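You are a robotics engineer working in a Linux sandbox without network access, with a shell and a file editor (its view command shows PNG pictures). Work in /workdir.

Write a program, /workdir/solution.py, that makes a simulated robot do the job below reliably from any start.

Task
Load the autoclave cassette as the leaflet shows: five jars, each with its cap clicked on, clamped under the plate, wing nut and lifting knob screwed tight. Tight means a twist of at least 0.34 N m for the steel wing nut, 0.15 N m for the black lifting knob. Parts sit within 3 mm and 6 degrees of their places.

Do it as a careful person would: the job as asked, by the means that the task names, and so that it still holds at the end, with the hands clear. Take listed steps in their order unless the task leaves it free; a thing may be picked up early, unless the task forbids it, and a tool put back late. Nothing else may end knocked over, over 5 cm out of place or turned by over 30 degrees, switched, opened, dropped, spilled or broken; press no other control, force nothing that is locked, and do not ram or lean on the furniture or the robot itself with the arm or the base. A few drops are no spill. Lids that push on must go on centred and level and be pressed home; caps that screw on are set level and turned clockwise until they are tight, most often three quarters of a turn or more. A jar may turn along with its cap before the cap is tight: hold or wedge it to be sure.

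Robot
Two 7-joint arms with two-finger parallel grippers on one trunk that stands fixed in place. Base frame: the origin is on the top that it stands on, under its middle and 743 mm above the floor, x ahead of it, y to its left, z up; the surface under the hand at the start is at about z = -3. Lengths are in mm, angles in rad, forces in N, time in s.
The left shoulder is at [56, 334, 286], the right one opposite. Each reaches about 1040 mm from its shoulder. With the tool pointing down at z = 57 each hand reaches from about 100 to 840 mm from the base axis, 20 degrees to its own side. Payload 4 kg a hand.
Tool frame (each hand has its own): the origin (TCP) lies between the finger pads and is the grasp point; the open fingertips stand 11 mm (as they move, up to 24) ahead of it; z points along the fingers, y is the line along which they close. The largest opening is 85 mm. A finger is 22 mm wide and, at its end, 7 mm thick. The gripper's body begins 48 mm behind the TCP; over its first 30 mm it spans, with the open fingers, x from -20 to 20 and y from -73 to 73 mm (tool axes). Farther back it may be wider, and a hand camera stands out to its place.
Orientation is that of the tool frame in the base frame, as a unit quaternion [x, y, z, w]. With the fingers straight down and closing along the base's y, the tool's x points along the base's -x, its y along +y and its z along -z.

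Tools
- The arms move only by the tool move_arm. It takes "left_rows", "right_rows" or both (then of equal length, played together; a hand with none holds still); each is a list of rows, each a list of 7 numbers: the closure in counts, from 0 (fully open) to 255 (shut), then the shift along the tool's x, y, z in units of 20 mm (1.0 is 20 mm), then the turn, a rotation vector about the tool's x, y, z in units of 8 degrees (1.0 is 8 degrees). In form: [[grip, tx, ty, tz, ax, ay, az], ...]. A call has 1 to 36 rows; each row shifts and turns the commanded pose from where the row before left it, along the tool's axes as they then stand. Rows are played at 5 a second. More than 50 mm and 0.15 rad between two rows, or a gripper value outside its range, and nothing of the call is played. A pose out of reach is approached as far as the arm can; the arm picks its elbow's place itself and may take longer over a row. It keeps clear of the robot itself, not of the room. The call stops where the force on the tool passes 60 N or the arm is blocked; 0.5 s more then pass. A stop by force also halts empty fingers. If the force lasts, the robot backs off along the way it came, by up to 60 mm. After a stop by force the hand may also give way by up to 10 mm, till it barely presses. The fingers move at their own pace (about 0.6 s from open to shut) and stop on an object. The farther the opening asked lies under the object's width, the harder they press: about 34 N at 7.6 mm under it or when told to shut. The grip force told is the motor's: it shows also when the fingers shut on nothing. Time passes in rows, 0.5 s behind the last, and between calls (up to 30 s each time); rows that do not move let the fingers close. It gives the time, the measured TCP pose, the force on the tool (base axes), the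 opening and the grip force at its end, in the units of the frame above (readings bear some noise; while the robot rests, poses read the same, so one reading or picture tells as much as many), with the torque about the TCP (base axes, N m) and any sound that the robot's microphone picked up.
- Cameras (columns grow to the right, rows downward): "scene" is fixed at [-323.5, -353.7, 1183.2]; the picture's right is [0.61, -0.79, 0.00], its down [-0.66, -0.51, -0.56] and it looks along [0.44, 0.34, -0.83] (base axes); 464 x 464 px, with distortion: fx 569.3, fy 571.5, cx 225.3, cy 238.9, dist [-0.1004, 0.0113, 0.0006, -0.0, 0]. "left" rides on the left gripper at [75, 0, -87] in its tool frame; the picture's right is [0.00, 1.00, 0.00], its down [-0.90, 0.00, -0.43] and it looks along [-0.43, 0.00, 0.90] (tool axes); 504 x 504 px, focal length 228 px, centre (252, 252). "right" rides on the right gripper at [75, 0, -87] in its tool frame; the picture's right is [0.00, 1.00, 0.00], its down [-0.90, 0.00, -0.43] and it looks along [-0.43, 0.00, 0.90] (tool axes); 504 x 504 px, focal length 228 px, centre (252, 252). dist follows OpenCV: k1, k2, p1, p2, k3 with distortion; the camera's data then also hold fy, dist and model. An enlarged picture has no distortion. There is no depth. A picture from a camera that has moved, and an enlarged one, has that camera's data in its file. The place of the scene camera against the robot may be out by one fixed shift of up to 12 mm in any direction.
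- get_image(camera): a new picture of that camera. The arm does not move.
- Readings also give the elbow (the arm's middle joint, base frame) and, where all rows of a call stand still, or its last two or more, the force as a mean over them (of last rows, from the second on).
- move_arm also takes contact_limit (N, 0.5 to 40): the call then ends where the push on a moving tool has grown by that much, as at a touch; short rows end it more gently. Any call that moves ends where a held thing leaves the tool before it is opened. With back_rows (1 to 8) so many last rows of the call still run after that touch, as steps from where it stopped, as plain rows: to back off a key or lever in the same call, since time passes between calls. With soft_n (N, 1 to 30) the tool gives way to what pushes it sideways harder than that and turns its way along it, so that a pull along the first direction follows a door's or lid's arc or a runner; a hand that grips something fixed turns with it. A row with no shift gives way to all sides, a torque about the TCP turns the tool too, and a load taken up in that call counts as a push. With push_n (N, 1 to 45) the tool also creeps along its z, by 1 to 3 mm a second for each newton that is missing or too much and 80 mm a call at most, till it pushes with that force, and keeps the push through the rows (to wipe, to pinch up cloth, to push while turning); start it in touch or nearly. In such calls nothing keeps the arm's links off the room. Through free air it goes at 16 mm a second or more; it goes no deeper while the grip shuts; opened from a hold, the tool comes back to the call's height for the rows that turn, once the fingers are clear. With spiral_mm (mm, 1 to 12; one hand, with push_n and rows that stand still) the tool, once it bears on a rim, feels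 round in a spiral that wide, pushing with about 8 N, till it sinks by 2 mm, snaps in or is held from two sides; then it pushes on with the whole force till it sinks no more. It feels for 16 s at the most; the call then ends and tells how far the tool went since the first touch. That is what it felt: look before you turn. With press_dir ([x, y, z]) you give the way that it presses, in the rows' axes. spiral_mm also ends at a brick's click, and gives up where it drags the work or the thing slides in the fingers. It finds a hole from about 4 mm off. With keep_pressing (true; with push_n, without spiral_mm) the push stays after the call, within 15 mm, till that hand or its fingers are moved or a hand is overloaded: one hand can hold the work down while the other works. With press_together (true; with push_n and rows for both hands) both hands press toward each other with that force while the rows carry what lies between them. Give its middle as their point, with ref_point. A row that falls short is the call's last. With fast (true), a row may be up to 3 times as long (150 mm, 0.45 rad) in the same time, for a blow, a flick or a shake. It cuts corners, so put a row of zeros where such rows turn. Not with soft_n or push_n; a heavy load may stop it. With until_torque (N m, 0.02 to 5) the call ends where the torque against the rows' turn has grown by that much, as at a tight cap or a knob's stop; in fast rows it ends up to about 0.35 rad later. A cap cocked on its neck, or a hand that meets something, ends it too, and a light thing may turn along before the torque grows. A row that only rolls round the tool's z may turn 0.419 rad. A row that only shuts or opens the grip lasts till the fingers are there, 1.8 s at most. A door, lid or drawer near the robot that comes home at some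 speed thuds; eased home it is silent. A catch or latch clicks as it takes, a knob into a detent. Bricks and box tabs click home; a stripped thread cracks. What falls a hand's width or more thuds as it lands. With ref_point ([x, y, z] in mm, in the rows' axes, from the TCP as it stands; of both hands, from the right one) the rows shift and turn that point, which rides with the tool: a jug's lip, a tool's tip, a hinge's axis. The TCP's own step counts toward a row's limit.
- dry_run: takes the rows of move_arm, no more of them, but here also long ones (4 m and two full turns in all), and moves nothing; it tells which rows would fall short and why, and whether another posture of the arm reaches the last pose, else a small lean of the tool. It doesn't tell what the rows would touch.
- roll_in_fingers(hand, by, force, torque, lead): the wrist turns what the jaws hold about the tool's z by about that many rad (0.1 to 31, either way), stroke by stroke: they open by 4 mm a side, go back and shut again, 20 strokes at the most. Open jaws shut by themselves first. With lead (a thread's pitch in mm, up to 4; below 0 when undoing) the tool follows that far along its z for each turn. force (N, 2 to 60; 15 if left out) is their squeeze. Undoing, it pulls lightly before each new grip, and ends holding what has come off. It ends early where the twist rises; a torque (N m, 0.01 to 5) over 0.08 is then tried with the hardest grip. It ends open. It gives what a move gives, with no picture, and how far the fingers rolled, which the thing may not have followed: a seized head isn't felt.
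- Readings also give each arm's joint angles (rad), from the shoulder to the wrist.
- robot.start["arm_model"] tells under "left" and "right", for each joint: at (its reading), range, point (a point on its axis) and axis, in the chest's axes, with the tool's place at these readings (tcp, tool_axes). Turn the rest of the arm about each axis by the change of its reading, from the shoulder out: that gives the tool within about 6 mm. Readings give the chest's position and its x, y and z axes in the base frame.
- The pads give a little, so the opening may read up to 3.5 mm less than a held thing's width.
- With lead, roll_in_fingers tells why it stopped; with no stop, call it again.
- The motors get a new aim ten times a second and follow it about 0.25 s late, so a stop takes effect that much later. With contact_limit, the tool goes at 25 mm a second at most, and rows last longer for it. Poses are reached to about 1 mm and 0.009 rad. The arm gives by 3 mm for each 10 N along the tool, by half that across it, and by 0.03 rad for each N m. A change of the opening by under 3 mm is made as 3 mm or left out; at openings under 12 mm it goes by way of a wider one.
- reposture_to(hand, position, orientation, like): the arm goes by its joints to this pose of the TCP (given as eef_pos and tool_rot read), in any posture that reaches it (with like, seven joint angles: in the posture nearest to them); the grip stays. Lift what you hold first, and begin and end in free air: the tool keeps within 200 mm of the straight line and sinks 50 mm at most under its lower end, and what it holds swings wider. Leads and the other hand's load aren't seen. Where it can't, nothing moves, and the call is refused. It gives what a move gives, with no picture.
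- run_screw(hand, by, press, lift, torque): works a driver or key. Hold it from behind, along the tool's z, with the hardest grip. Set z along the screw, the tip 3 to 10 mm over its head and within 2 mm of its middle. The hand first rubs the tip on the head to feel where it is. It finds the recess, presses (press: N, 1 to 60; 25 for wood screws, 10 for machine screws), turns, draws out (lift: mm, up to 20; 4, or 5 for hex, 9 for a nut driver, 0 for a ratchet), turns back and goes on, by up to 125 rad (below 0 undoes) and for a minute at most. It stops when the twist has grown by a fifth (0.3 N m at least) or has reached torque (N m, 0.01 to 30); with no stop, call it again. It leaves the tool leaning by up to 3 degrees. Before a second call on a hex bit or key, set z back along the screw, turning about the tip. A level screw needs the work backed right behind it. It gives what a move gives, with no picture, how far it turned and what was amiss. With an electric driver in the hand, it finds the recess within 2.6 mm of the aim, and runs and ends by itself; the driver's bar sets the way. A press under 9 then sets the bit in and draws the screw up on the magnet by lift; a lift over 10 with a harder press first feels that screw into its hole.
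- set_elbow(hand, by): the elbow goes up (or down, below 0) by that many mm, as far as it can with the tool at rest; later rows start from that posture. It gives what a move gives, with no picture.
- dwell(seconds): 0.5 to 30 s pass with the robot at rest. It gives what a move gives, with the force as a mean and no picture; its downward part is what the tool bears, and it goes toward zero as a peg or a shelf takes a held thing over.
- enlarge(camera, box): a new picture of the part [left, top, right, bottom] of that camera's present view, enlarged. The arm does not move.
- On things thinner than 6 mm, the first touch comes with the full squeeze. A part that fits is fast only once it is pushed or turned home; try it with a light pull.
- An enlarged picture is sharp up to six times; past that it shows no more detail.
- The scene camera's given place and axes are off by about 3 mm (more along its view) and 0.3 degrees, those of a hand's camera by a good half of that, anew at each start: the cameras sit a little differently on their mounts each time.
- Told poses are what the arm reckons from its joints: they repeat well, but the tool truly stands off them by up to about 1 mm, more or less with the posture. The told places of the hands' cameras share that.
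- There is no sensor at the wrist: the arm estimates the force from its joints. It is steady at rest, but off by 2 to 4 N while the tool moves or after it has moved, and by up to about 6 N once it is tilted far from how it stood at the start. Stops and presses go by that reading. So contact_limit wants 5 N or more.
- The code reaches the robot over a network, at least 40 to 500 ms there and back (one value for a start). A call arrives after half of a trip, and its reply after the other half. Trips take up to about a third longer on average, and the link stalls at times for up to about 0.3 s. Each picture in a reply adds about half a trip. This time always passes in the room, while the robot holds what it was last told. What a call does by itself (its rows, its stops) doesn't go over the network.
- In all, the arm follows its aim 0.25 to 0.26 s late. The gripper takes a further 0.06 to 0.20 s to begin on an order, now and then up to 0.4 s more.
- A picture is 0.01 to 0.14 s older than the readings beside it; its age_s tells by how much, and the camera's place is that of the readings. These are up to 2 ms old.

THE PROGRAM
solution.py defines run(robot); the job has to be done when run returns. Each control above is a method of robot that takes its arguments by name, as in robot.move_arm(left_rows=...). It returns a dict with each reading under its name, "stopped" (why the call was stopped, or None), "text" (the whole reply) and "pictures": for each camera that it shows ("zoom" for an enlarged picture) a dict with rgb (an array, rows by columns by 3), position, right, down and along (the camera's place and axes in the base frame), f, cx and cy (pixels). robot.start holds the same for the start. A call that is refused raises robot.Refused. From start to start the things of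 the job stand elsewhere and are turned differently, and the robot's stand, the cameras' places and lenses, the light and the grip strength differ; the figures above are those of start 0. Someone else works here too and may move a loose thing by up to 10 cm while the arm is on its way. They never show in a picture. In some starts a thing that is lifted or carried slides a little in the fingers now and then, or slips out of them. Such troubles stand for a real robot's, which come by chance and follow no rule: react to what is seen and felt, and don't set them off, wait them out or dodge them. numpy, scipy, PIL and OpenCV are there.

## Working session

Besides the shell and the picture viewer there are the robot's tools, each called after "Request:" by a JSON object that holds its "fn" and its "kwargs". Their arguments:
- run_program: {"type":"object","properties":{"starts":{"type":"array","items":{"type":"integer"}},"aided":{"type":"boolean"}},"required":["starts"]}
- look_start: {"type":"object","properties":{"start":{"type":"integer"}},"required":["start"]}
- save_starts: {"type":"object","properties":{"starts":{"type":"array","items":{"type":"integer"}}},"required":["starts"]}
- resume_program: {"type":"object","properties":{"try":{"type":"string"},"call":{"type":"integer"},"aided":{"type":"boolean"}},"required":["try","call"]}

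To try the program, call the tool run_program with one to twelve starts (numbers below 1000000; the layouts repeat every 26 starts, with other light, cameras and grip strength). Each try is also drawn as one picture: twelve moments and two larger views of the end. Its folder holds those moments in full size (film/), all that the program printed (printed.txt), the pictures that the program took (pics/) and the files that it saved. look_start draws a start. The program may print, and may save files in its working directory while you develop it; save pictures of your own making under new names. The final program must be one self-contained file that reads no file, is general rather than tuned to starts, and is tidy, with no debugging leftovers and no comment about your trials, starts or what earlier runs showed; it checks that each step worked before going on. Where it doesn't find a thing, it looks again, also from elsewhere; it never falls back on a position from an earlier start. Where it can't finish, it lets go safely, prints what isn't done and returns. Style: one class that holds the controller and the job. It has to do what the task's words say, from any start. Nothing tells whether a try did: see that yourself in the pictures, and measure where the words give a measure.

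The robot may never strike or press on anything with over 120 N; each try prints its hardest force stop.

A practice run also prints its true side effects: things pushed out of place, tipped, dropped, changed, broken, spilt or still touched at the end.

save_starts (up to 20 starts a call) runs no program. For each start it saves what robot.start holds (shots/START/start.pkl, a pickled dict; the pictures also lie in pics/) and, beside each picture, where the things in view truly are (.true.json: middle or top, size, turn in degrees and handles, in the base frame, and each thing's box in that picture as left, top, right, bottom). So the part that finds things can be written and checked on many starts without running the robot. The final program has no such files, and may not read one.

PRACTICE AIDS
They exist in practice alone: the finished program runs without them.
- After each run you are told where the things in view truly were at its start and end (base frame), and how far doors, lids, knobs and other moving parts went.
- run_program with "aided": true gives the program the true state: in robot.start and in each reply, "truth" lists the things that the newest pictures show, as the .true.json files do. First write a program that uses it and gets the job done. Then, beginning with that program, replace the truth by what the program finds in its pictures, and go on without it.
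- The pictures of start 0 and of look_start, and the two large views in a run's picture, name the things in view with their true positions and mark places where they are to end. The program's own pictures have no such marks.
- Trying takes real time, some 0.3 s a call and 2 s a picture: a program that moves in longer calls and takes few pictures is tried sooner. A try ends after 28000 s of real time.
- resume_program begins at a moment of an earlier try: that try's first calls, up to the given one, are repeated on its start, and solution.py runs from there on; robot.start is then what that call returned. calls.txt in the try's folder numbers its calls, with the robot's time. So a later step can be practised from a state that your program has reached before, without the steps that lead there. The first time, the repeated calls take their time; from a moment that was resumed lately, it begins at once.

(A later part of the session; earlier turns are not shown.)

```bash
cd /workdir && wc loader.py && sed -n 1,330p loader.py
```

```text
 1476 10087 81673 loader.py
"""Loads the autoclave cassette: jars, caps, plate, buffer ring, wing nut, lifting knob.

Lengths are in mm, angles in rad.  A pose is a pair (position, 3x3 axes).  A thing
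is a namespace with its kind and the pose (p, R) of the middle of its foot.
"""
from contextlib import suppress
from itertools import islice
from types import SimpleNamespace as Record

import cv2
import numpy as np
from scipy.spatial.transform import Rotation

HANDS = ("left", "right")
UP = np.array([0.0, 0.0, 1.0])
AHEAD = np.array([1.0, 0.0, 0.0])
SIDEWAYS = np.array([0.0, 1.0, 0.0])
DOWNWARD = np.diag([-1.0, 1.0, -1.0])
DEG = np.pi / 180
UPPER_ARM, FOREARM = 421.0, 314.0
WRIST = 310.0                 # from the wrist's centre to the TCP
WRIST_REACH = (252.0, 712.0)  # from the shoulder to the wrist's centre
PARKING = {"left": (230.0, 230.0, 150.0), "right": (320.0, -30.0, 210.0)}  # from the shoulder

# The table is surveyed from this height, over these places, in whole pictures and enlarged parts.
SURVEY_HEIGHT = 335.0
SURVEY = {"right": [(450, -60), (250, -110), (370, -290), (260, -390)], "left": [(290, 130), (460, 330), (270, 540)]}
QUARTERS = [[20, 20, 280, 280], [224, 20, 484, 280], [122, 124, 382, 384]]

# The cassette, with heights counted from the table.
POCKET_CIRCLE = 60.0
FLOOR, ROD_TOP = 12.0, 142.0
SEAT = {"jar": 12.0, "cap": 74.0, "plate": 85.0, "ring": 105.0, "nut": 125.0, "knob": 142.0}
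TOP = {"jar": 82.0, "cap": 85.0, "plate": 105.0, "ring": 117.0, "nut": 146.0, "knob": 176.0}
BOARD = np.array([290.0, 245.0, 8.0])
PITCH = 1.25
FAINT = 3.0                   # the gradient, in levels a pixel, at which an edge counts half
SURE = 0.15                   # by how much a score must pass a part's least one to end the search for it
GIVE = 0.3                    # of the arm along the tool, in mm for each N
TWIST = {"nut": 0.46, "knob": 0.3}  # N m, with a margin over what counts as tight
RELEASE = 11.0                # how much wider than a thing the jaws open to let it go

# Each part's size, the circles (radius, height) that it can rest on, and the least score at which
# a picture shows it.  Then how it is taken: the width and the height of the band that the pads
# hold, how far the fingertips should and must pass its middle, the jaws' opening before and during
# the hold, and how far the hand may lean against the part's axis while fitting it.
PARTS = {
    "jar": Record(radius=25.5, height=70, hull=[(22, 0), (25, 4), (25, 54), (22, 70)], match=0.6,
                  width=50.6, band=52, depth=(7, 3), ajar=68, shut=0, lean=21),
    "cap": Record(radius=26, height=11.5, hull=[(26, 0), (25, 11.5)], match=0.62,
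                  width=52, band=5.5, depth=(3.5, -1), ajar=66, shut=44, lean=21),
    "plate": Record(radius=86, height=20, hull=[(86, 0), (17, 0)], match=0.24,
                    width=33.6, band=13, depth=(6.5, 3), ajar=50, shut=0, lean=11),
    "ring": Record(radius=14, height=12, hull=[(14, 0), (14, 12)], match=0.6,
                   width=28, band=6, depth=(4, -2.5), ajar=42, shut=22, lean=11),
    "nut": Record(radius=26, height=21, hull=[(9, 0), (9, 12), (2, 21)], match=0.36,
                  width=18, band=7, depth=(5, -2.5), ajar=34, shut=0, lean=1),
    "knob": Record(radius=14, height=34, hull=[(7, 0), (14, 18), (14, 30), (10, 34)], match=0.45,
                   width=27.5, band=24, depth=(8, 2), ajar=44, shut=0, lean=1),
}

# What the cameras see of each thing: a profile of (radius, height) turned round its axis, sharp
# circles (radius, height, and x, y if off the axis), polylines, and the height up to which it is
# of a strong, warm colour.  Of a jar they see the paste.
POCKETS = [(POCKET_CIRCLE * np.cos(a), POCKET_CIRCLE * np.sin(a)) for a in np.arange(5) * 72 * DEG]
WING = [(9, 13), (16, 21), (24, 20.5), (26, 14.5)]
SHAPES = {
    "jar": Record(profile=[(23.2, 5), (23.2, 53), (19.75, 59.5), (19.75, 62.8)], lines=[], warm=65,
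                  circles=[(19.75, 62.8), (19.8, 70)]),
    "cap": Record(profile=[(26, 0), (26, 1.3), (25.3, 2), (25.3, 10.3), (24.3, 11.5)], lines=[], warm=12,
                  circles=[(24.3, 11.5), (25.3, 10.3), (22.7, 0), (26, 0)]),
    "ring": Record(profile=[(14, 0), (14, 11.8)], circles=[(r, h) for r in (4.7, 14) for h in (0, 11.8)],
                   lines=[], warm=13),
    "knob": Record(profile=[(7, 0), (7, 12), (14, 18), (14, 30), (10, 34)], lines=[], warm=11.5,
                   circles=[(10, 34), (7, 12), (7, 0), (4, 0)]),
    "nut": Record(profile=[(9, 0), (9, 12)], circles=[(r, h) for r in (4, 9) for h in (0, 12)], warm=-1,
                  lines=[[(x * end, y, z) for x, z in WING] for end in (-1, 1) for y in (-1.9, 1.9)]),
    "plate": Record(profile=[], circles=[(86.2, 3.3), (16.4, 19.5), (4.45, 19.7)], lines=[], warm=-1),
    "rod": Record(profile=[(4, 120), (4, 141), (3, 142)], circles=[(3, 142)], lines=[], warm=-1),
    "dots": Record(profile=[], circles=[(10.85, 12, *xy) for xy in POCKETS], lines=[], warm=-1),
    "board": Record(profile=[], circles=[], warm=-1,
                    lines=[[BOARD * (x / 2, y / 2, 1) for x, y in ((1, 1), (-1, 1), (-1, -1), (1, -1), (1, 1))]]),
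    "leaflet": Record(profile=[], circles=[], warm=-1,
                      lines=[[(60, -210, 119), (0, -210, 0), (0, 210, 0), (60, 210, 119)]]),
}


def changed(record, **fields):
    return Record(**{**vars(record), **fields})


def turn(axis, angle):
    """Rotation matrices about an axis, for one angle or many."""
    return Rotation.from_rotvec(np.multiply.outer(angle, axis)).as_matrix()


def swing(a, b):
    """The least rotation that takes unit vector a to unit vector b."""
    axis = np.cross(a, b)
    size = np.linalg.norm(axis)
    return turn(axis / size if size > 1e-9 else AHEAD, np.arctan2(size, np.dot(a, b)))


def rotvec(R):
    return Rotation.from_matrix(R).as_rotvec()


def wrap(angle):
    return (angle + np.pi) % (2 * np.pi) - np.pi


def ring_of(radius, height, n):
    """n points round the z axis."""
    a = np.arange(n) * 2 * np.pi / n
    return np.stack([radius * np.cos(a), radius * np.sin(a), np.full(n, float(height))], -1)


def tool_axes(heading, pitch=0.0):
    """Fingers down with the camera behind the heading, then pitched toward the camera."""
    return turn(UP, heading) @ turn(SIDEWAYS, pitch) @ DOWNWARD


def heading_of(R):
    """The heading that the tool would have if it were swung upright."""
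    x, z = R[..., 0], R[..., 2]
    flat = x[..., :2] + (x[..., 2] / (1 - z[..., 2]))[..., None] * z[..., :2]
    return np.arctan2(-flat[..., 1], -flat[..., 0])


def fingertip(width):
    """How far the fingertips stand ahead of the TCP at an opening."""
    return 0.94 * np.sqrt(57.15 ** 2 - (width / 2 - 5) ** 2) - 29.5


def hand_spheres(width):
    """Spheres (x, y, z, radius) that cover the hand and wrist; the first twelve are fingertip corners."""
    tip, half = fingertip(width), width / 2
    both = (-1, 1)
    spheres = [(x, s * (half + y), tip, 0) for s in both for x in (-11, 0, 11) for y in (0, 7)]
    spheres += [(x, s * (half + 6.5), tip - z, 6.5) for s in both for x in (-5, 5) for z in (11, 23, 35)]
    for s in both:
        spheres += [(0, s * (half + 19), tip - 51, 14), (0, s * (half * 0.7 + 31), -56, 14),
                    (0, s * (half * 0.35 + 45), -78, 14), (0, s * (half / 2 + 12), -48, 20), (0, s * 22, -75, 22)]
    spheres += [(0, 0, -z, 40) for z in (120, 150, 180, 210, 240)] + [(0, 0, -275, 50), (0, 0, -WRIST, 55)]
    spheres += [(-44, 0, -92, 17), (-44, 0, -112, 17), (83, 0, -97, 21), (55, 0, -113, 12)]
    spheres += [(62, y, -148, 22) for y in (-30, 0, 30)]
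    return np.array(spheres, float)


def camera_of(picture):
    return Record(rgb=np.asarray(picture["rgb"], np.uint8), p=np.array(picture["position"], float),
                  R=np.array([picture[axis] for axis in ("right", "down", "along")], float).T,
                  f=picture["f"], c=np.array([picture["cx"], picture["cy"]]) - 0.5)


def corrected(camera, correction):
    """The camera shifted and turned in its own axes."""
    return changed(camera, p=camera.p + camera.R @ correction[:3], R=camera.R @ turn(correction[3:], 1.0))


def project(camera, points):
    local = (points - camera.p) @ camera.R
    return camera.c + camera.f * local[..., :2] / np.maximum(local[..., 2:], 1.0)


def cast(camera, pixels, height):
    """Where the rays through pixels meet a level plane."""
    flat = (np.asarray(pixels, float) - camera.c) / camera.f
    rays = flat @ camera.R[:, :2].T + camera.R[:, 2]
    return camera.p + rays * ((height - camera.p[2]) / np.minimum(rays[..., 2:], -1e-3))


def hand_mask(camera):
    """One where the picture is not hidden by the hand's own fingers."""
    tip, half, (p, R) = fingertip(camera.width), camera.width / 2, camera.tool
    blocks = [[(12.5, half - 1, half + 9, tip + 1), (12.5, half - 1, half + 9, tip - 42)],
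              [(14, half, half + 16, tip - 9), (15, half, half + 22, tip - 50)],
              [(21, half - 2, half + 34, tip - 36), (21, 0, 75, -72)], [(32, 0, 30, -58), (38, 0, 45, -90)]]
    mask = np.ones(camera.rgb.shape[:2], np.uint8)
    for block in blocks:
        for side in (-1, 1):
            corners = [(s * x, side * y, z) for x, *ys, z in block for y in ys for s in (-1, 1)]
            cv2.fillConvexPoly(mask, cv2.convexHull(project(camera, p + corners @ R.T).astype(np.int32)), 0)
    return mask


def analyse(picture):
    """The picture with its colour gradients, its thin edges, and where it is strongly and warmly coloured."""
    camera = changed(picture, blurred={})
    smooth = cv2.GaussianBlur(camera.rgb.astype(np.float32) / 255, (0, 0), 0.9)
    lab = cv2.cvtColor(smooth, cv2.COLOR_RGB2Lab) * np.float32([2.55, 2, 2])
    gx, gy = (cv2.Sobel(lab, cv2.CV_32F, *order, scale=1 / 8) for order in ((1, 0), (0, 1)))
    camera.tensor = np.dstack([(gx * gx).sum(-1), (gx * gy).sum(-1), (gy * gy).sum(-1)]) * camera.free[..., None]
    xx, xy, yy = np.moveaxis(camera.tensor, -1, 0)
    size = np.sqrt(xx + yy) + 1e-6
    thin = cv2.Canny((gx * 16).astype(np.int16), (gy * 16).astype(np.int16), 20, 40, L2gradient=True) > 0
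    # An edge is a vector at twice its angle, so that its two senses add up and clutter cancels.
    camera.edges = np.dstack([xx - yy, 2 * xy]) * (thin / size / (size + FAINT))[..., None]
    hue, saturation, value = np.moveaxis(cv2.cvtColor(smooth, cv2.COLOR_RGB2HSV), -1, 0)
    camera.warm = (np.clip((saturation - 0.36) / 0.14, 0, 1) * ((hue < 68) | (hue > 335)) * (value > 0.13)
                   * camera.free).astype(np.float32)
    return camera


def details(pictures, point, radius, count=3):
    """The analysed surroundings of a point, in the sharpest picture from each of the nearest places."""
    chosen = {}
    for camera in sorted(pictures, key=lambda c: np.linalg.norm(c.p - point) ** 2 / c.f):
        pixel, size = project(camera, point), len(camera.rgb)
        half = 1.25 * radius * camera.f / max((point - camera.p) @ camera.R[:, 2], 1)
        inside = min(*pixel, *(size - pixel)) > min(0.4 * half, 30)
        if inside and len(chosen) < count and not any(np.allclose(camera.p, place, atol=10) for place in chosen):
            (left, top), (right, bottom) = np.clip([pixel - half, pixel + half], 0, size).astype(int)
            crop = {name: getattr(camera, name)[top:bottom, left:right] for name in ("rgb", "free")}
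            if camera.free[int(pixel[1]), int(pixel[0])]:
                chosen[tuple(camera.p)] = analyse(changed(camera, **crop, c=camera.c - (left, top)))
    return list(chosen.values())


def clutter(pictures, points):
    """How much the pictures show at level points that is warmly coloured or has edges in all directions."""
    total, weight = 0.0, 1e-3
    for picture in pictures:
        camera = analyse(picture)
        height = camera.p[2] - points[0, 0, 2]
        sigma = 8 * camera.f / height
        layers = cv2.GaussianBlur(np.dstack([camera.edges, np.linalg.norm(camera.edges, axis=-1), camera.warm]),
                                  (0, 0), sigma)
        busy = (layers[..., 2] - np.linalg.norm(layers[..., :2], axis=-1)) * sigma + 0.6 * layers[..., 3]
        seen = cv2.remap(np.dstack([busy, camera.free]).astype(np.float32), np.float32(project(camera, points)),
                         None, cv2.INTER_LINEAR)
        trust = seen[..., 1] * (height / np.linalg.norm(points - camera.p, axis=-1)) ** 6
        total, weight = total + trust * np.sqrt(np.abs(seen[..., 0])), weight + trust
    return (total / (weight + 0.05)) ** 2


def edge_map(camera, sigma):
    """The edges, spread over about sigma pixels, with the warmth and the hand's mask."""
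    sigma = 1.4 ** max(0, round(np.log(sigma) / np.log(1.4)))
    if sigma not in camera.blurred:
        spread = cv2.GaussianBlur(camera.edges, (0, 0), sigma) * (2.5 * sigma)
        stack = np.dstack([spread, cv2.GaussianBlur(camera.warm, (0, 0), sigma / 2), camera.free])
        stack[[0, -1]] = stack[:, [0, -1]] = 0
        camera.blurred[sigma] = stack
    return camera.blurred[sigma]


def blocked(profile, points, rays):
    """Whether rays from points pass through a turned body."""
    if not profile:
        return np.zeros(len(points), bool)
    radii, heights = np.transpose(profile)
    path = points[:, None] + rays[:, None] * np.geomspace(0.6, 2 * radii.max() + heights[-1], 22)[:, None]
    inside = np.hypot(path[..., 0], path[..., 1]) < np.interp(path[..., 2], heights, radii, 0, 0) - 0.15
    return inside.any(-1)


def contour(thing, camera):
    """The edges of a thing that a camera sees: points, normals in the picture, and which have warmth inside."""
    shape, eye = SHAPES.get(thing.kind) or thing.shape, (camera.p - thing.p) @ thing.R
    points, tangents, sharp = [], [], []
    for circle in dict.fromkeys(shape.circles + shape.profile):
        ring = ring_of(1, 0, int(np.clip(circle[0] * 2, 30, 44)))
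        points.append(ring * circle[0] + [*(circle[2:] or (0, 0)), circle[1]])
        tangents.append(np.cross(UP, ring))
        sharp += [circle in shape.circles] * len(ring)
    segments = [(a, b, True) for line in shape.lines for a, b in zip(line, line[1:])]
    for (r0, h0), (r1, h1) in zip(shape.profile, shape.profile[1:]):
        cosine = (r0 + (r1 - r0) / (h1 - h0) * (eye[2] - h0)) / (np.hypot(*eye[:2]) + 1e-6)
        for a in np.arctan2(eye[1], eye[0]) + np.arccos(np.clip(cosine, -1, 1)) * np.array([-1, 1]):
            if abs(cosine) < 0.95 and h1 - h0 > 3:
                segments.append((*((r * np.cos(a), r * np.sin(a), h) for r, h in ((r0, h0), (r1, h1))), False))
    for a, b, is_sharp in segments:
        along = np.subtract(b, a)
        n = int(np.clip(np.linalg.norm(np.cross(along, eye - a)) / np.linalg.norm(eye - a) / 2.5, 1, 40))
        points.append(a + along * (np.arange(n)[:, None] + 0.5) / n)
        tangents.append(np.tile(along / np.linalg.norm(along), (n, 1)))
        sharp += [is_sharp] * n
    points, tangents = np.vstack(points), np.vstack(tangents)
    rays = (eye - points) / np.linalg.norm(eye - points, axis=-1, keepdims=True)
    outline = ~blocked(shape.profile, points, -rays)
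    keep = ~blocked(shape.profile, points, rays) & (outline | sharp)
    points, tangents, outline = points[keep], tangents[keep], outline[keep]
    world = thing.p + points @ thing.R.T
    pixels = project(camera, world)
    normals = (project(camera, world + 0.1 * tangents @ thing.R.T) - pixels)[:, ::-1] * [1, -1]
    outward = pixels - project(camera, thing.p + points[:, 2:] * thing.R[:, 2])
    normals /= np.copysign(np.linalg.norm(normals, axis=-1) + 1e-9, (normals * outward).sum(-1))[:, None]
    return world, normals, outline & (points[:, 2] < shape.warm)


def agreement(thing, pictures, shifts, blur):
    """How well the pictures show a thing at each of several shifts: in its edges, and in its colour."""
    sums = np.zeros((4, len(shifts)))
    for camera in pictures:
        world, normals, warm = contour(thing, camera)
        local = ((world - camera.p) @ camera.R).astype(np.float32)
        scale = camera.f / max(np.median(local[:, 2]), 50)
        local = local + (shifts @ camera.R).astype(np.float32)[:, None]
        pixels = np.float32(camera.c) + np.float32(camera.f) * local[..., :2] / np.maximum(local[..., 2:], 1)
        stack = edge_map(camera, blur * scale)
        seen = cv2.remap(stack, pixels, None, cv2.INTER_LINEAR)
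        nx, ny = np.float32(normals).T
        sums[0] += np.minimum(seen[..., 0] * (nx * nx - ny * ny) + seen[..., 1] * 2 * nx * ny, 0.8).sum(-1) / 0.8
        sums[1] += seen[..., 3].sum(-1) + 0.1 * len(world) / len(pictures)
        if warm.any():
            step = np.float32(normals[warm] * max(1.5, max(blur, 2.5) * scale))
            inner, outer = (cv2.remap(stack, pixels[:, warm] + s * step, None, cv2.INTER_LINEAR) for s in (-1, 1))
            sums[2] += (inner - outer)[..., 2].sum(-1)
            sums[3] += inner[..., 3].sum(-1) + 0.1 * warm.sum() / len(pictures)
    return sums[0] / (sums[1] + 1e-6), sums[2] / (sums[3] + 3)


def refine(thing, pictures, spread, reach=3.0, axes=np.eye(3), camera_spread=np.full(6, 1e-6)):
    """Fits a thing's pose to the nearest edges in the pictures.

    The spread says how far it may shift and turn along the axes; camera_spread does the same for
    a correction that all the cameras share.  Returns the fitted thing and that correction.
    """
    spread, change = np.r_[spread, camera_spread], np.zeros(12)
    pivot = thing.p + thing.R[:, 2] * (PARTS[thing.kind].band if thing.kind in PARTS else 0)

    def moved():
        spin = turn(axes @ change[3:6], 1.0)
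        return changed(thing, p=pivot + axes @ change[:3] + spin @ (thing.p - pivot), R=spin @ thing.R)

    for window in (reach, reach / 2.5, min(0.6, reach / 4)):
        slopes, offsets, weights, grain = [], [], [], []
        for camera in (corrected(picture, change[6:]) for picture in pictures):
            world, normals, _ = contour(moved(), camera)
```

```bash
cd /workdir && sed -n 330,760p loader.py
```

```text
            world, normals, _ = contour(moved(), camera)
            local = (world - camera.p) @ camera.R
            depth = np.maximum(local[:, 2:], 1)
            pull = np.c_[normals, -(normals * local[:, :2] / depth).sum(-1)] @ camera.R.T * camera.f / depth
            scale = np.linalg.norm(pull, axis=-1, keepdims=True)
            pull /= scale
            along = np.linspace(-1, 1, 61) * np.maximum(2.5 * window * scale, 3)
            pixels = project(camera, world)[:, None] + along[..., None] * normals[:, None]
            xx, xy, yy = np.moveaxis(cv2.remap(camera.tensor, np.float32(pixels), None, cv2.INTER_CUBIC), -1, 0)
            nx, ny = normals.T[..., None]
            size = np.sqrt(np.maximum(0, (xx - yy) * (nx * nx - ny * ny) + 4 * xy * nx * ny - 0.5 * (xx + yy)))
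            peak = (size[:, 1:-1] > size[:, :-2]) & (size[:, 1:-1] >= size[:, 2:])
            weights.append(peak * (size / (size + FAINT))[:, 1:-1] ** 2)
            offsets.append((along / scale)[:, 1:-1])
            grain.append(np.maximum(0.3, 0.7 / scale))
            slopes.append(np.c_[pull @ axes, np.cross(world - pivot - axes @ change[:3], pull) @ axes,
                                -pull @ camera.R, -np.cross(world - camera.p, pull) @ camera.R])
        slopes, offsets, weights, grain = map(np.vstack, (slopes, offsets, weights, grain))
        offsets = offsets + (slopes @ change)[:, None]
        for sigma in np.geomspace(window, window / 2.5, 6):
            sigma = np.maximum(sigma, grain)
            belief = weights * np.exp(-0.5 * ((offsets - (slopes @ change)[:, None]) / sigma) ** 2)
            belief /= (belief.sum(-1, keepdims=True) + 0.1) * sigma ** 2 * 6
            change = np.linalg.solve(slopes.T * belief.sum(-1) @ slopes + np.diag(spread ** -2.0),
                                     slopes.T @ (belief * offsets).sum(-1))
    fitted = moved()
    cameras = [corrected(picture, change[6:]) for picture in pictures]
    fitted.edges, fitted.colour = np.mean([agreement(fitted, cameras, np.zeros((1, 3)), blur) for blur in (0.2, 0.5)], (0, 2))
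    return fitted, change[6:]


def middle_of(thing):
    return thing.p + thing.R[:, 2] * PARTS[thing.kind].height / 2


def posed(kind, middle, R):
    return Record(kind=kind, p=middle - R[:, 2] * PARTS[kind].height / 2, R=R)


def attitudes(kind, point):
    """The ways in which a part can rest over a point of the ground: upright, upside down or lying."""
    part = PARTS[kind]
    upright = turn(UP, np.arange(0, 180 if kind == "nut" else 1, 15) * DEG)
    ways = [(R, part.height / 2) for R in upright]
    if kind in ("jar", "cap", "knob"):
        ways += [(R @ DOWNWARD, part.height / 2) for R in upright]
    if kind not in ("cap", "plate"):
        ways += [(R @ turn(AHEAD, np.pi / 2), part.width / 2) for R in turn(UP, np.arange(0, 360, 22.5) * DEG)]
    return [posed(kind, point + height * UP, R) for R, height in ways]


def scan(guesses, pictures, reach, blur, axes=np.eye(3)):
    """Each guess moved to its best place on a grid along the first two axes, best first."""
    steps = np.linspace(-reach, reach, 2 * int(reach / (1.3 * blur) + 0.7) + 1)
    shifts = np.stack(np.meshgrid(steps, steps), -1).reshape(-1, 2) @ axes[:, :2].T
    found = []
    for guess in guesses:
        scores = np.hstack([np.dot((1, 0.5), agreement(guess, pictures, batch, blur))
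                            for batch in np.array_split(shifts, len(shifts) // 2000 + 1)])
        found.append(changed(guess, p=guess.p + shifts[scores.argmax()], score=scores.max()))
    return sorted(found, key=lambda thing: -thing.score)


class CassetteLoader:
    """The arm controller, the vision and the job."""

    def __init__(self, robot):
        self.robot = robot
        self.state = robot.start
        chest = np.array(robot.start["chest position"], float)
        self.shoulder = {}
        for hand in HANDS:
            points = np.array(robot.start["arm_model"][hand]["point"], float)
            self.shoulder[hand] = chest + [*points[0, :2], points[1, 2]]
        self.aim = {hand: self.pose(hand) for hand in HANDS}
        self.mount, self.correction = {}, {hand: np.zeros(6) for hand in HANDS}
        for hand, (p, R) in self.aim.items():
            camera = camera_of(robot.start["pictures"][hand])
            self.mount[hand] = Record(p=(camera.p - p) @ R, R=R.T @ camera.R, f=camera.f, c=camera.c,
                                      size=len(camera.rgb))
        self.opening = dict.fromkeys(HANDS, 85.0)
        self.held = dict.fromkeys(HANDS)
        self.parked = dict.fromkeys(HANDS, False)
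        self.sounds = []
        self.knocks = 0
        self.table = 0.0
        self.things = []
        self.boards = []
        self.leaflet = None
        self.cassette = Record(p=np.array([340.0, 0.0, self.table]), R=np.eye(3))  # where the search for it begins
        self.filled = {kind: set() for kind in PARTS}
        self.lost_at = None
        self.phantoms = []
        self.searches = 0

    # ------------------------------------------------------------------ moving

    def call(self, control, **arguments):
        reply = getattr(self.robot, control)(**arguments)
        if "left_eef_pos" in reply:
            self.state = reply
        if reply.get("heard"):
            self.sounds += [sound.strip() for sound in str(reply["heard"]).split(",")]
        return reply

    def pose(self, hand):
        return (np.array(self.state[hand + "_eef_pos"], float),
                Rotation.from_quat(self.state[hand + "_tool_rot"]).as_matrix())

    def nearer_hand(self, point):
        return min(HANDS, key=lambda hand: np.linalg.norm(point - self.shoulder[hand]) + 200 * self.parked[hand])

    def rows(self, hand, poses, step, angle=0.145):
        """Rows of move_arm that lead from the commanded pose through the poses."""
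        grip = float(np.clip(round((85.2 - self.opening[hand]) / 0.336), 0, 255)) if self.opening[hand] else 255.0
        rows, (p0, R0) = [], self.aim[hand]
        for p, R in poses:
            spin = rotvec(R0.T @ R)
            n = int(max(1, np.ceil(np.linalg.norm(p - p0) / step), np.ceil(np.linalg.norm(spin) / angle)))
            for i in range(n):
                shift = (R0 @ turn(spin, i / n)).T @ (p - p0) / n
                rows.append([grip, *(shift / 20).tolist(), *(spin / n / (8 * DEG)).tolist()])
            p0, R0 = p, R
        return rows

    def play(self, hand, poses, step=49.0, rest=0, angle=0.145, **options):
        """Moves through the poses.  Returns why the move ended early, or None."""
        start, end = self.aim[hand][0], poses[-1]
        rows = self.rows(hand, list(poses) + [end] * rest, step, angle)
        self.parked[hand] = False
        for first in range(0, len(rows), 36):
            reply = self.call("move_arm", **{hand + "_rows": rows[first:first + 36]}, **options)
            trouble = reply["stopped"] or next((key for key in reply if "out of reach" in key), None)
            if trouble:
                break
        p, R = self.pose(hand)
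        way = end[0] - start
        if trouble and "row's line" in trouble and len(poses) == 1 and way.any():
            self.aim[hand] = (start + way * np.dot(p - start, way) / np.dot(way, way), end[1])
        elif trouble:
            self.aim[hand] = (p, R)
        elif rest and not options:
            # The commanded pose is never told, so it is re-estimated whenever the hand rests in free air.
            error, twist = p - end[0], rotvec(R @ end[1].T)
            gain = 1.0 if np.linalg.norm(error) > 2.5 or np.linalg.norm(twist) > 0.015 else 0.3
            self.aim[hand] = (end[0] + gain * error, turn(twist, gain) @ end[1])
        else:
            self.aim[hand] = end
        return trouble

    def shift(self, hand, by, **options):
        p, R = self.aim[hand]
        return self.play(hand, [(p + by, R)], **options)

    def rise(self, hand, height):
        """Lifts the hand straight up to a height over the table."""
        self.shift(hand, UP * max(1.0, self.table + height - self.aim[hand][0][2]), step=25, rest=2)

    def jaws(self, hand, width):
        """Sets the opening (0 shuts the jaws) and returns the opening reached."""
        self.opening[hand] = width
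        self.play(hand, [self.aim[hand]])
        return self.state[hand + "_gripper_width"]

    def feasible(self, hand, poses):
        """Asks the arm whether it can follow the poses from where it stands."""
        rows = self.rows(hand, poses, 400.0, 1.0)
        try:
            return "every row is in reach" in self.call("dry_run", **{hand + "_rows": rows})["text"]
        except self.robot.Refused:
            return False

    def arm_terms(self, hand, p, R):
        """The wrist's distance from the shoulder, its bearing, and the tool's roll from mid-range."""
        wrist = p - WRIST * R[..., 2] - self.shoulder[hand]
        bearing = np.arctan2(wrist[..., 1], wrist[..., 0])
        return np.linalg.norm(wrist, axis=-1), bearing, wrap(heading_of(R) - bearing - np.pi)

    def in_reach(self, hand, p, R, slack=0.0):
        """Whether poses lie in the arm's reach with the elbow up and the wrist well bent."""
        distance, bearing, roll = self.arm_terms(hand, p, R)
        rise = np.arcsin(((p - WRIST * R[..., 2])[..., 2] - self.shoulder[hand][2]) / distance)
        dip = np.arccos(np.clip((FOREARM ** 2 + distance ** 2 - UPPER_ARM ** 2) / (2 * FOREARM * distance), -1, 1)) - rise
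        ahead, aside, up = np.moveaxis(np.einsum("...i,...ij->...j", R[..., 2], turn(UP, bearing)), -1, 0)
        bend = -ahead * np.sin(dip) - up * np.cos(dip) + 0.45 * np.abs(aside)
        return ((distance > WRIST_REACH[0] - 4 * slack) & (distance < WRIST_REACH[1] + 10 * slack)
                & (np.abs(roll) < (155 + 30 * slack) * DEG) & (np.abs(bearing) < 125 * DEG) & (bend > 0.22 - 0.08 * slack))

    def present_roll(self, hand):
        """The roll from mid-range, on the branch that the wrist's joints are on."""
        joints = self.state[hand + "_joint angles"]
        rough = (joints[6] + joints[4] * np.cos(joints[5])) * (-1 if hand == "left" else 1)
        return rough + wrap(self.arm_terms(hand, *self.aim[hand])[2] - rough)

    def sweep(self, hand, start, end, arc):
        """Poses from start to end, straight or round the shoulder, that never roll through the wrist's stop."""
        bearings = [self.arm_terms(hand, *pose)[1] for pose in (start, end)]
        headings = [bearings[0] + self.present_roll(hand), bearings[1] + self.arm_terms(hand, *end)[2]]
        hub = self.shoulder[hand] * [1, 1, 0]
        frames = [turn(UP, -b * arc) for b in bearings]
        places = [F @ (pose[0] - hub) for F, pose in zip(frames, (start, end))]
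        leans = [F @ pose[1][:, 2] for F, pose in zip(frames, (start, end))]

        def pose_at(t):
            F = turn(UP, arc * np.interp(t, (0, 1), bearings))
            lean = F @ (leans[0] + t * (leans[1] - leans[0]))
            R = swing(-UP, lean / np.linalg.norm(lean)) @ tool_axes(np.interp(t, (0, 1), headings) + np.pi)
            return hub + F @ (places[0] + t * (places[1] - places[0])), R

        fine = [pose_at(t) for t in np.linspace(0, 1, 13)]
        rows = max(max(np.linalg.norm(b[0] - a[0]) / 48, np.linalg.norm(rotvec(a[1].T @ b[1])) / 0.14)
                   for a, b in zip(fine, fine[1:])) * 12
        return [pose_at(t) for t in np.linspace(0, 1, int(rows) + 2)]

    def route(self, hand, goal, then=()):
        """The lowest clear way to the goal (up, across, down) that the arm can follow, or None."""
        start = self.aim[hand]
        if np.linalg.norm(goal[0] - start[0]) < 130 and np.linalg.norm(rotvec(start[1].T @ goal[1])) < 0.5:
            ways = [(start[0][2], goal[0][2], 0)]
        else:
            ways = []
        floor = (min if self.leaflet else max)(start[0][2], goal[0][2])
        for level in np.arange(floor, max(self.table + 380, floor + 1), 20):
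            ways += [(max(level, start[0][2]), max(level, goal[0][2]), arc) for arc in (0, 1)]
        asked = 0
        for z0, z1, arc in dict.fromkeys(ways):
            ends = [(np.r_[p[:2], z], R) for (p, R), z in ((start, z0), (goal, z1))]
            across = self.sweep(hand, *ends, arc)
            points = np.array([p for p, _ in across])
            axes = np.array([R for _, R in across])
            if not self.in_reach(hand, points[1:], axes[1:], slack=1.0).all():
                continue
            below = np.linspace(ends[1][0], goal[0], 8)
            points = np.vstack([points, (points[1:] + points[:-1]) / 2, below])
            axes = np.vstack([axes, axes[1:], [goal[1]] * len(below)])
            if self.clearance(points, axes, self.opening[hand], self.held[hand], ground=True).min() < 12:
                continue
            coarse = across[:-1:max(2, len(across) // 12)]
            if self.feasible(hand, coarse + [ends[1], goal] + list(then)):
                rise = [ends[0]] * 2 if z0 > start[0][2] else []
                return rise + across[1:] + ([ends[1], goal] if z1 > goal[0][2] else [])
            asked += 1
            if asked == 3:
                break
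        return None

    def travel(self, hand, goal, then=(), rest=2):
        """Goes to the goal if there is a way there, and on to the poses that are to follow."""
        self.park(HANDS[hand == "left"])
        self.untwist(hand)
        return self.follow(hand, self.route(hand, goal, then), rest)

    def follow(self, hand, way, rest=0):
        """Plays a route in legs, between which the elbow is kept up."""
        if way is None:
            return False
        legs = np.array_split(np.arange(len(way)), len(way) // 24 + 1)
        for leg in legs:
            if self.play(hand, [way[i] for i in leg], rest=rest * (leg is legs[-1])):
                self.knocks += self.holding(hand) or "left the tool" not in self.state["text"]
                if self.knocks > 4:
                    raise RuntimeError("the arm keeps meeting something on its way")
                return False
            self.raise_elbow(hand)
        return True

    def swivel(self, hand):
        """How far the elbow has swung from its highest place round the line from shoulder to wrist."""
        p, R = self.pose(hand)
        line = p - WRIST * R[:, 2] - self.shoulder[hand]
        side = np.cross(UP, line)
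        elbow = self.state[hand + "_elbow"] - self.shoulder[hand]
        return np.arctan2(elbow @ side * np.linalg.norm(line), elbow @ np.cross(line, side))

    def raise_elbow(self, hand):
        if abs(self.swivel(hand)) > 28 * DEG:
            try:
                self.call("set_elbow", hand=hand, by=300)
            except self.robot.Refused:
                pass

    def untwist(self, hand):
        """Brings a wrist that has folded over back to its usual posture, high above the table."""
        joints = self.state[hand + "_joint angles"]
        if (joints[5] > 0 and abs(joints[4]) < 2.3) or self.held[hand]:
            return
        self.rise(hand, SURVEY_HEIGHT)
        p, R = self.outward(hand, self.shoulder[hand] + [320, 0, 110])
        self.call("reposture_to", hand=hand, position=p.tolist(), like=[0, 0.3, 0, 1.5, 0, 1.3, 0],
                  orientation=Rotation.from_matrix(R).as_quat().tolist())
        self.aim[hand] = self.pose(hand)

    def park(self, hand):
        """Moves an idle arm up and out of the other's way."""
        if not self.parked[hand]:
            self.untwist(hand)
            self.follow(hand, self.route(hand, self.outward(hand, self.shoulder[hand] + PARKING[hand])))
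        self.parked[hand] = True

    def outward(self, hand, place, roll=0.0, pitch=0.0):
        """The pose at a place whose camera stands on the side away from the shoulder."""
        p = np.array(place, float)
        away = p - self.shoulder[hand]
        return p, tool_axes(np.arctan2(away[1], away[0]) + np.pi + roll, pitch)

    # --------------------------------------------------------------- obstacles

    def seat(self, kind, index):
        """Where a part's foot rests in the cassette; the nut's and the knob's before they are screwed down."""
        aside = POCKETS[index] if kind in ("jar", "cap") else (0, 0)
        return self.cassette.p + self.cassette.R @ (*aside, SEAT[kind])

    def free_seats(self, kind):
        return [index for index in range(5 if kind in ("jar", "cap") else 1) if index not in self.filled[kind]]

    def seat_under(self, thing):
        """The free seat that a part sits on, or None."""
        return next((index for index in self.free_seats(thing.kind) if thing.R[2, 2] > np.cos(7 * DEG)
                     and np.linalg.norm(thing.p - self.seat(thing.kind, index)) < 4.5), None)

    def tiers(self):
        """The cassette and its load, as upright cylinders (x, y, radius, top)."""
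        tiers = [(*self.cassette.p[:2], 92, self.table + 24)]
        tiers += [(*self.cassette.p[:2], 86, self.table + 88.5) for _ in self.filled["plate"]]
        for kind, part in PARTS.items():
            radius = part.width / 2 if kind == "plate" else part.radius
            tiers += [(*self.seat(kind, index)[:2], radius, self.table + TOP[kind]) for index in self.filled[kind]]
        return tiers

    def posts(self, without):
        """What stands on the table, as upright cylinders (x, y, radius, top)."""
        posts = [(*s[:2], 46, s[2] + 50) for s in self.shoulder.values()] + [(0, 0, 60, self.table + 110)]
        for thing in self.things:
            if thing is without:
                continue
            part, axis = PARTS[thing.kind], thing.R[:, 2]
            rise = part.radius * np.hypot(*axis[:2])
            if thing.kind == "plate":
                posts += [(*thing.p[:2], 86, thing.p[2] + 5 + rise), (*thing.p[:2], 17, thing.p[2] + 21)]
            else:
                ends = [thing.p + axis * h for h in (0, part.height)]
                top = max(end[2] for end in ends) + rise
                posts += [(*end[:2], part.radius, top) for end in ends[:1 + (rise > 1)]]
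        return np.array(posts + self.tiers() + [(*self.cassette.p[:2], 7, self.table + ROD_TOP)], float)

    def ground(self, points, margin=1.5):
        """The height of the table, a board or the cassette under points."""
        height = np.full(points.shape[:-1], self.table)
        for board in self.boards:
            local = np.abs((points - board.p) @ board.R)[..., :2]
            height[(local < BOARD[:2] / 2 + margin).all(-1)] = self.table + BOARD[2]
        for x, y, radius, top in self.tiers():
            height[(np.hypot(points[..., 0] - x, points[..., 1] - y) < radius + margin) & (height < top)] = top
        return height

    def grounded(self, point):
        return np.r_[point[:2], self.ground(point[None], 0)]

    def room_distance(self, points):
        """Distance from the leaflet, and from the basket and the window sill that stand square with it."""
        if self.leaflet is None:
            return np.full(points.shape[:-1], np.inf)
        x, y, z = np.moveaxis((points - self.leaflet.p) @ self.leaflet.R, -1, 0)
        leaflet = np.maximum.reduce([0.45 * z - 0.893 * x, z - 270, np.abs(y) - 225])
        y = y - ((self.cassette.p - self.leaflet.p) @ self.leaflet.R)[1]
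        basket = np.maximum.reduce([-x - 35, y + 195, z - 125])
        return np.minimum.reduce([leaflet, basket, y + 590])

    def clearance(self, points, axes, width, held=None, without=None, ground=False):
        """The least distance of the hand, and of what it holds, from all obstacles, for each pose."""
        spheres = hand_spheres(held.width if held else width)
        if held:
            part = PARTS[held.kind]
            hull = np.vstack([ring_of(r, h, int(r / 3.5) + 1) for h in (0, min(part.height, 4 + 66 * (part.radius < 50)))
                              for r in np.arange(part.radius, -1, -21)])
            spheres = np.vstack([spheres, np.c_[held.p + hull @ held.R.T, np.zeros(len(hull))]])
        world = points[:, None] + np.einsum("nij,sj->nsi", axes, spheres[:, :3])
        posts = self.posts(without)
        side = np.linalg.norm(world[:, :, None, :2] - posts[:, :2], axis=-1) - posts[:, 2]
        above = world[:, :, None, 2] - posts[:, 3]
        distance = np.where((side > 0) & (above > 0), np.hypot(side, above), np.maximum(side, above)).min(-1)
        distance = np.minimum(distance, self.room_distance(world)) - spheres[:, 3]
        height = world[..., 2] - spheres[:, 3] - self.ground(world, 10)
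        if not ground:
            height[:, :24] = np.inf
        return np.minimum(distance, height).min(-1)

    # ------------------------------------------------------------ grasp planning

    def grips(self, thing):
        """All ways to put the pads on a thing: (tool axes, point between the pads, width, opening, penalty)."""
        part, axis = PARTS[thing.kind], thing.R[:, 2]

        def fan(frame, spins, leans=(0, 10, 20, 30, 38, 46)):
            leans = turn(SIDEWAYS, np.unique([*leans, *np.negative(leans)]) * DEG)
            spins = turn(UP, np.add.outer((0, 180), spins).ravel() * DEG)
            return (frame @ spins[:, None] @ leans @ DOWNWARD).reshape(-1, 3, 3)

        if abs(axis[2]) < 0.75:
            level, leans = turn(UP, np.arctan2(axis[1], axis[0])), (0, 15, 30, 38, 46, 54)
            point = thing.p + {"knob": part.band, "nut": WING[-1][1]}.get(thing.kind, part.height / 2) * axis
            width, ajar = (2 * part.radius, 66) if thing.kind == "nut" else (part.width, part.ajar)
            grips = [(fan(turn(axis, roll * DEG) @ level, [0], leans), point, width, ajar, abs(roll) / 2)
                     for roll in (0, 14, -14)]
            if thing.kind == "knob":
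                grips += [(fan(level, [90], leans), middle_of(thing), part.height, 50, 70),
                          (fan(level, [18, -18, 32, -32, 72, -72], leans), point, part.width, 54, 45)]
            return grips
        own = thing.R if axis[2] > 0 else thing.R @ DOWNWARD
        point = middle_of(thing) + (part.band - part.height / 2) * (own[:, 2] if thing.kind == "jar" else axis)
        if thing.kind == "nut":
            return [(fan(own, [0]), point, part.width, part.ajar, 0),
                    (fan(own, [20, -20, 35, -35]), point, part.width, part.ajar, 4),
                    (fan(own, [90]), thing.p + WING[-1][1] * axis, 2 * part.radius, 66, 15)]
        # One of the spins runs along the nearest board's edge.
        board = min(self.boards, key=lambda board: np.linalg.norm(board.p - thing.p), default=self.cassette)
        return [(fan(swing(UP, own[:, 2]) @ board.R, np.arange(0, 180, 15)), point, part.width, part.ajar, 0)]

    def posture_cost(self, hand, places, axes, roll_wanted=0.0):
        distance, _, roll = self.arm_terms(hand, places, axes)
        return (0.8 * (roll - roll_wanted) ** 2 + 8 * np.maximum(0, np.abs(roll) - 2)
                + 1.2 * np.abs(roll - self.present_roll(hand)) * (roll_wanted == 0)
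                + 0.04 * np.maximum(0, distance - 620) + 0.1 * np.maximum(0, 275 - distance))

    def grasps(self, thing, hands=HANDS):
        """The clear grasps of a thing that lie in reach, best first.

        A direct grasp lets the hand fit the thing at once; a righting one lets it stand the thing up.
        """
        part, found = PARTS[thing.kind], []
        for axes, point, width, ajar, penalty in self.grips(thing):
```

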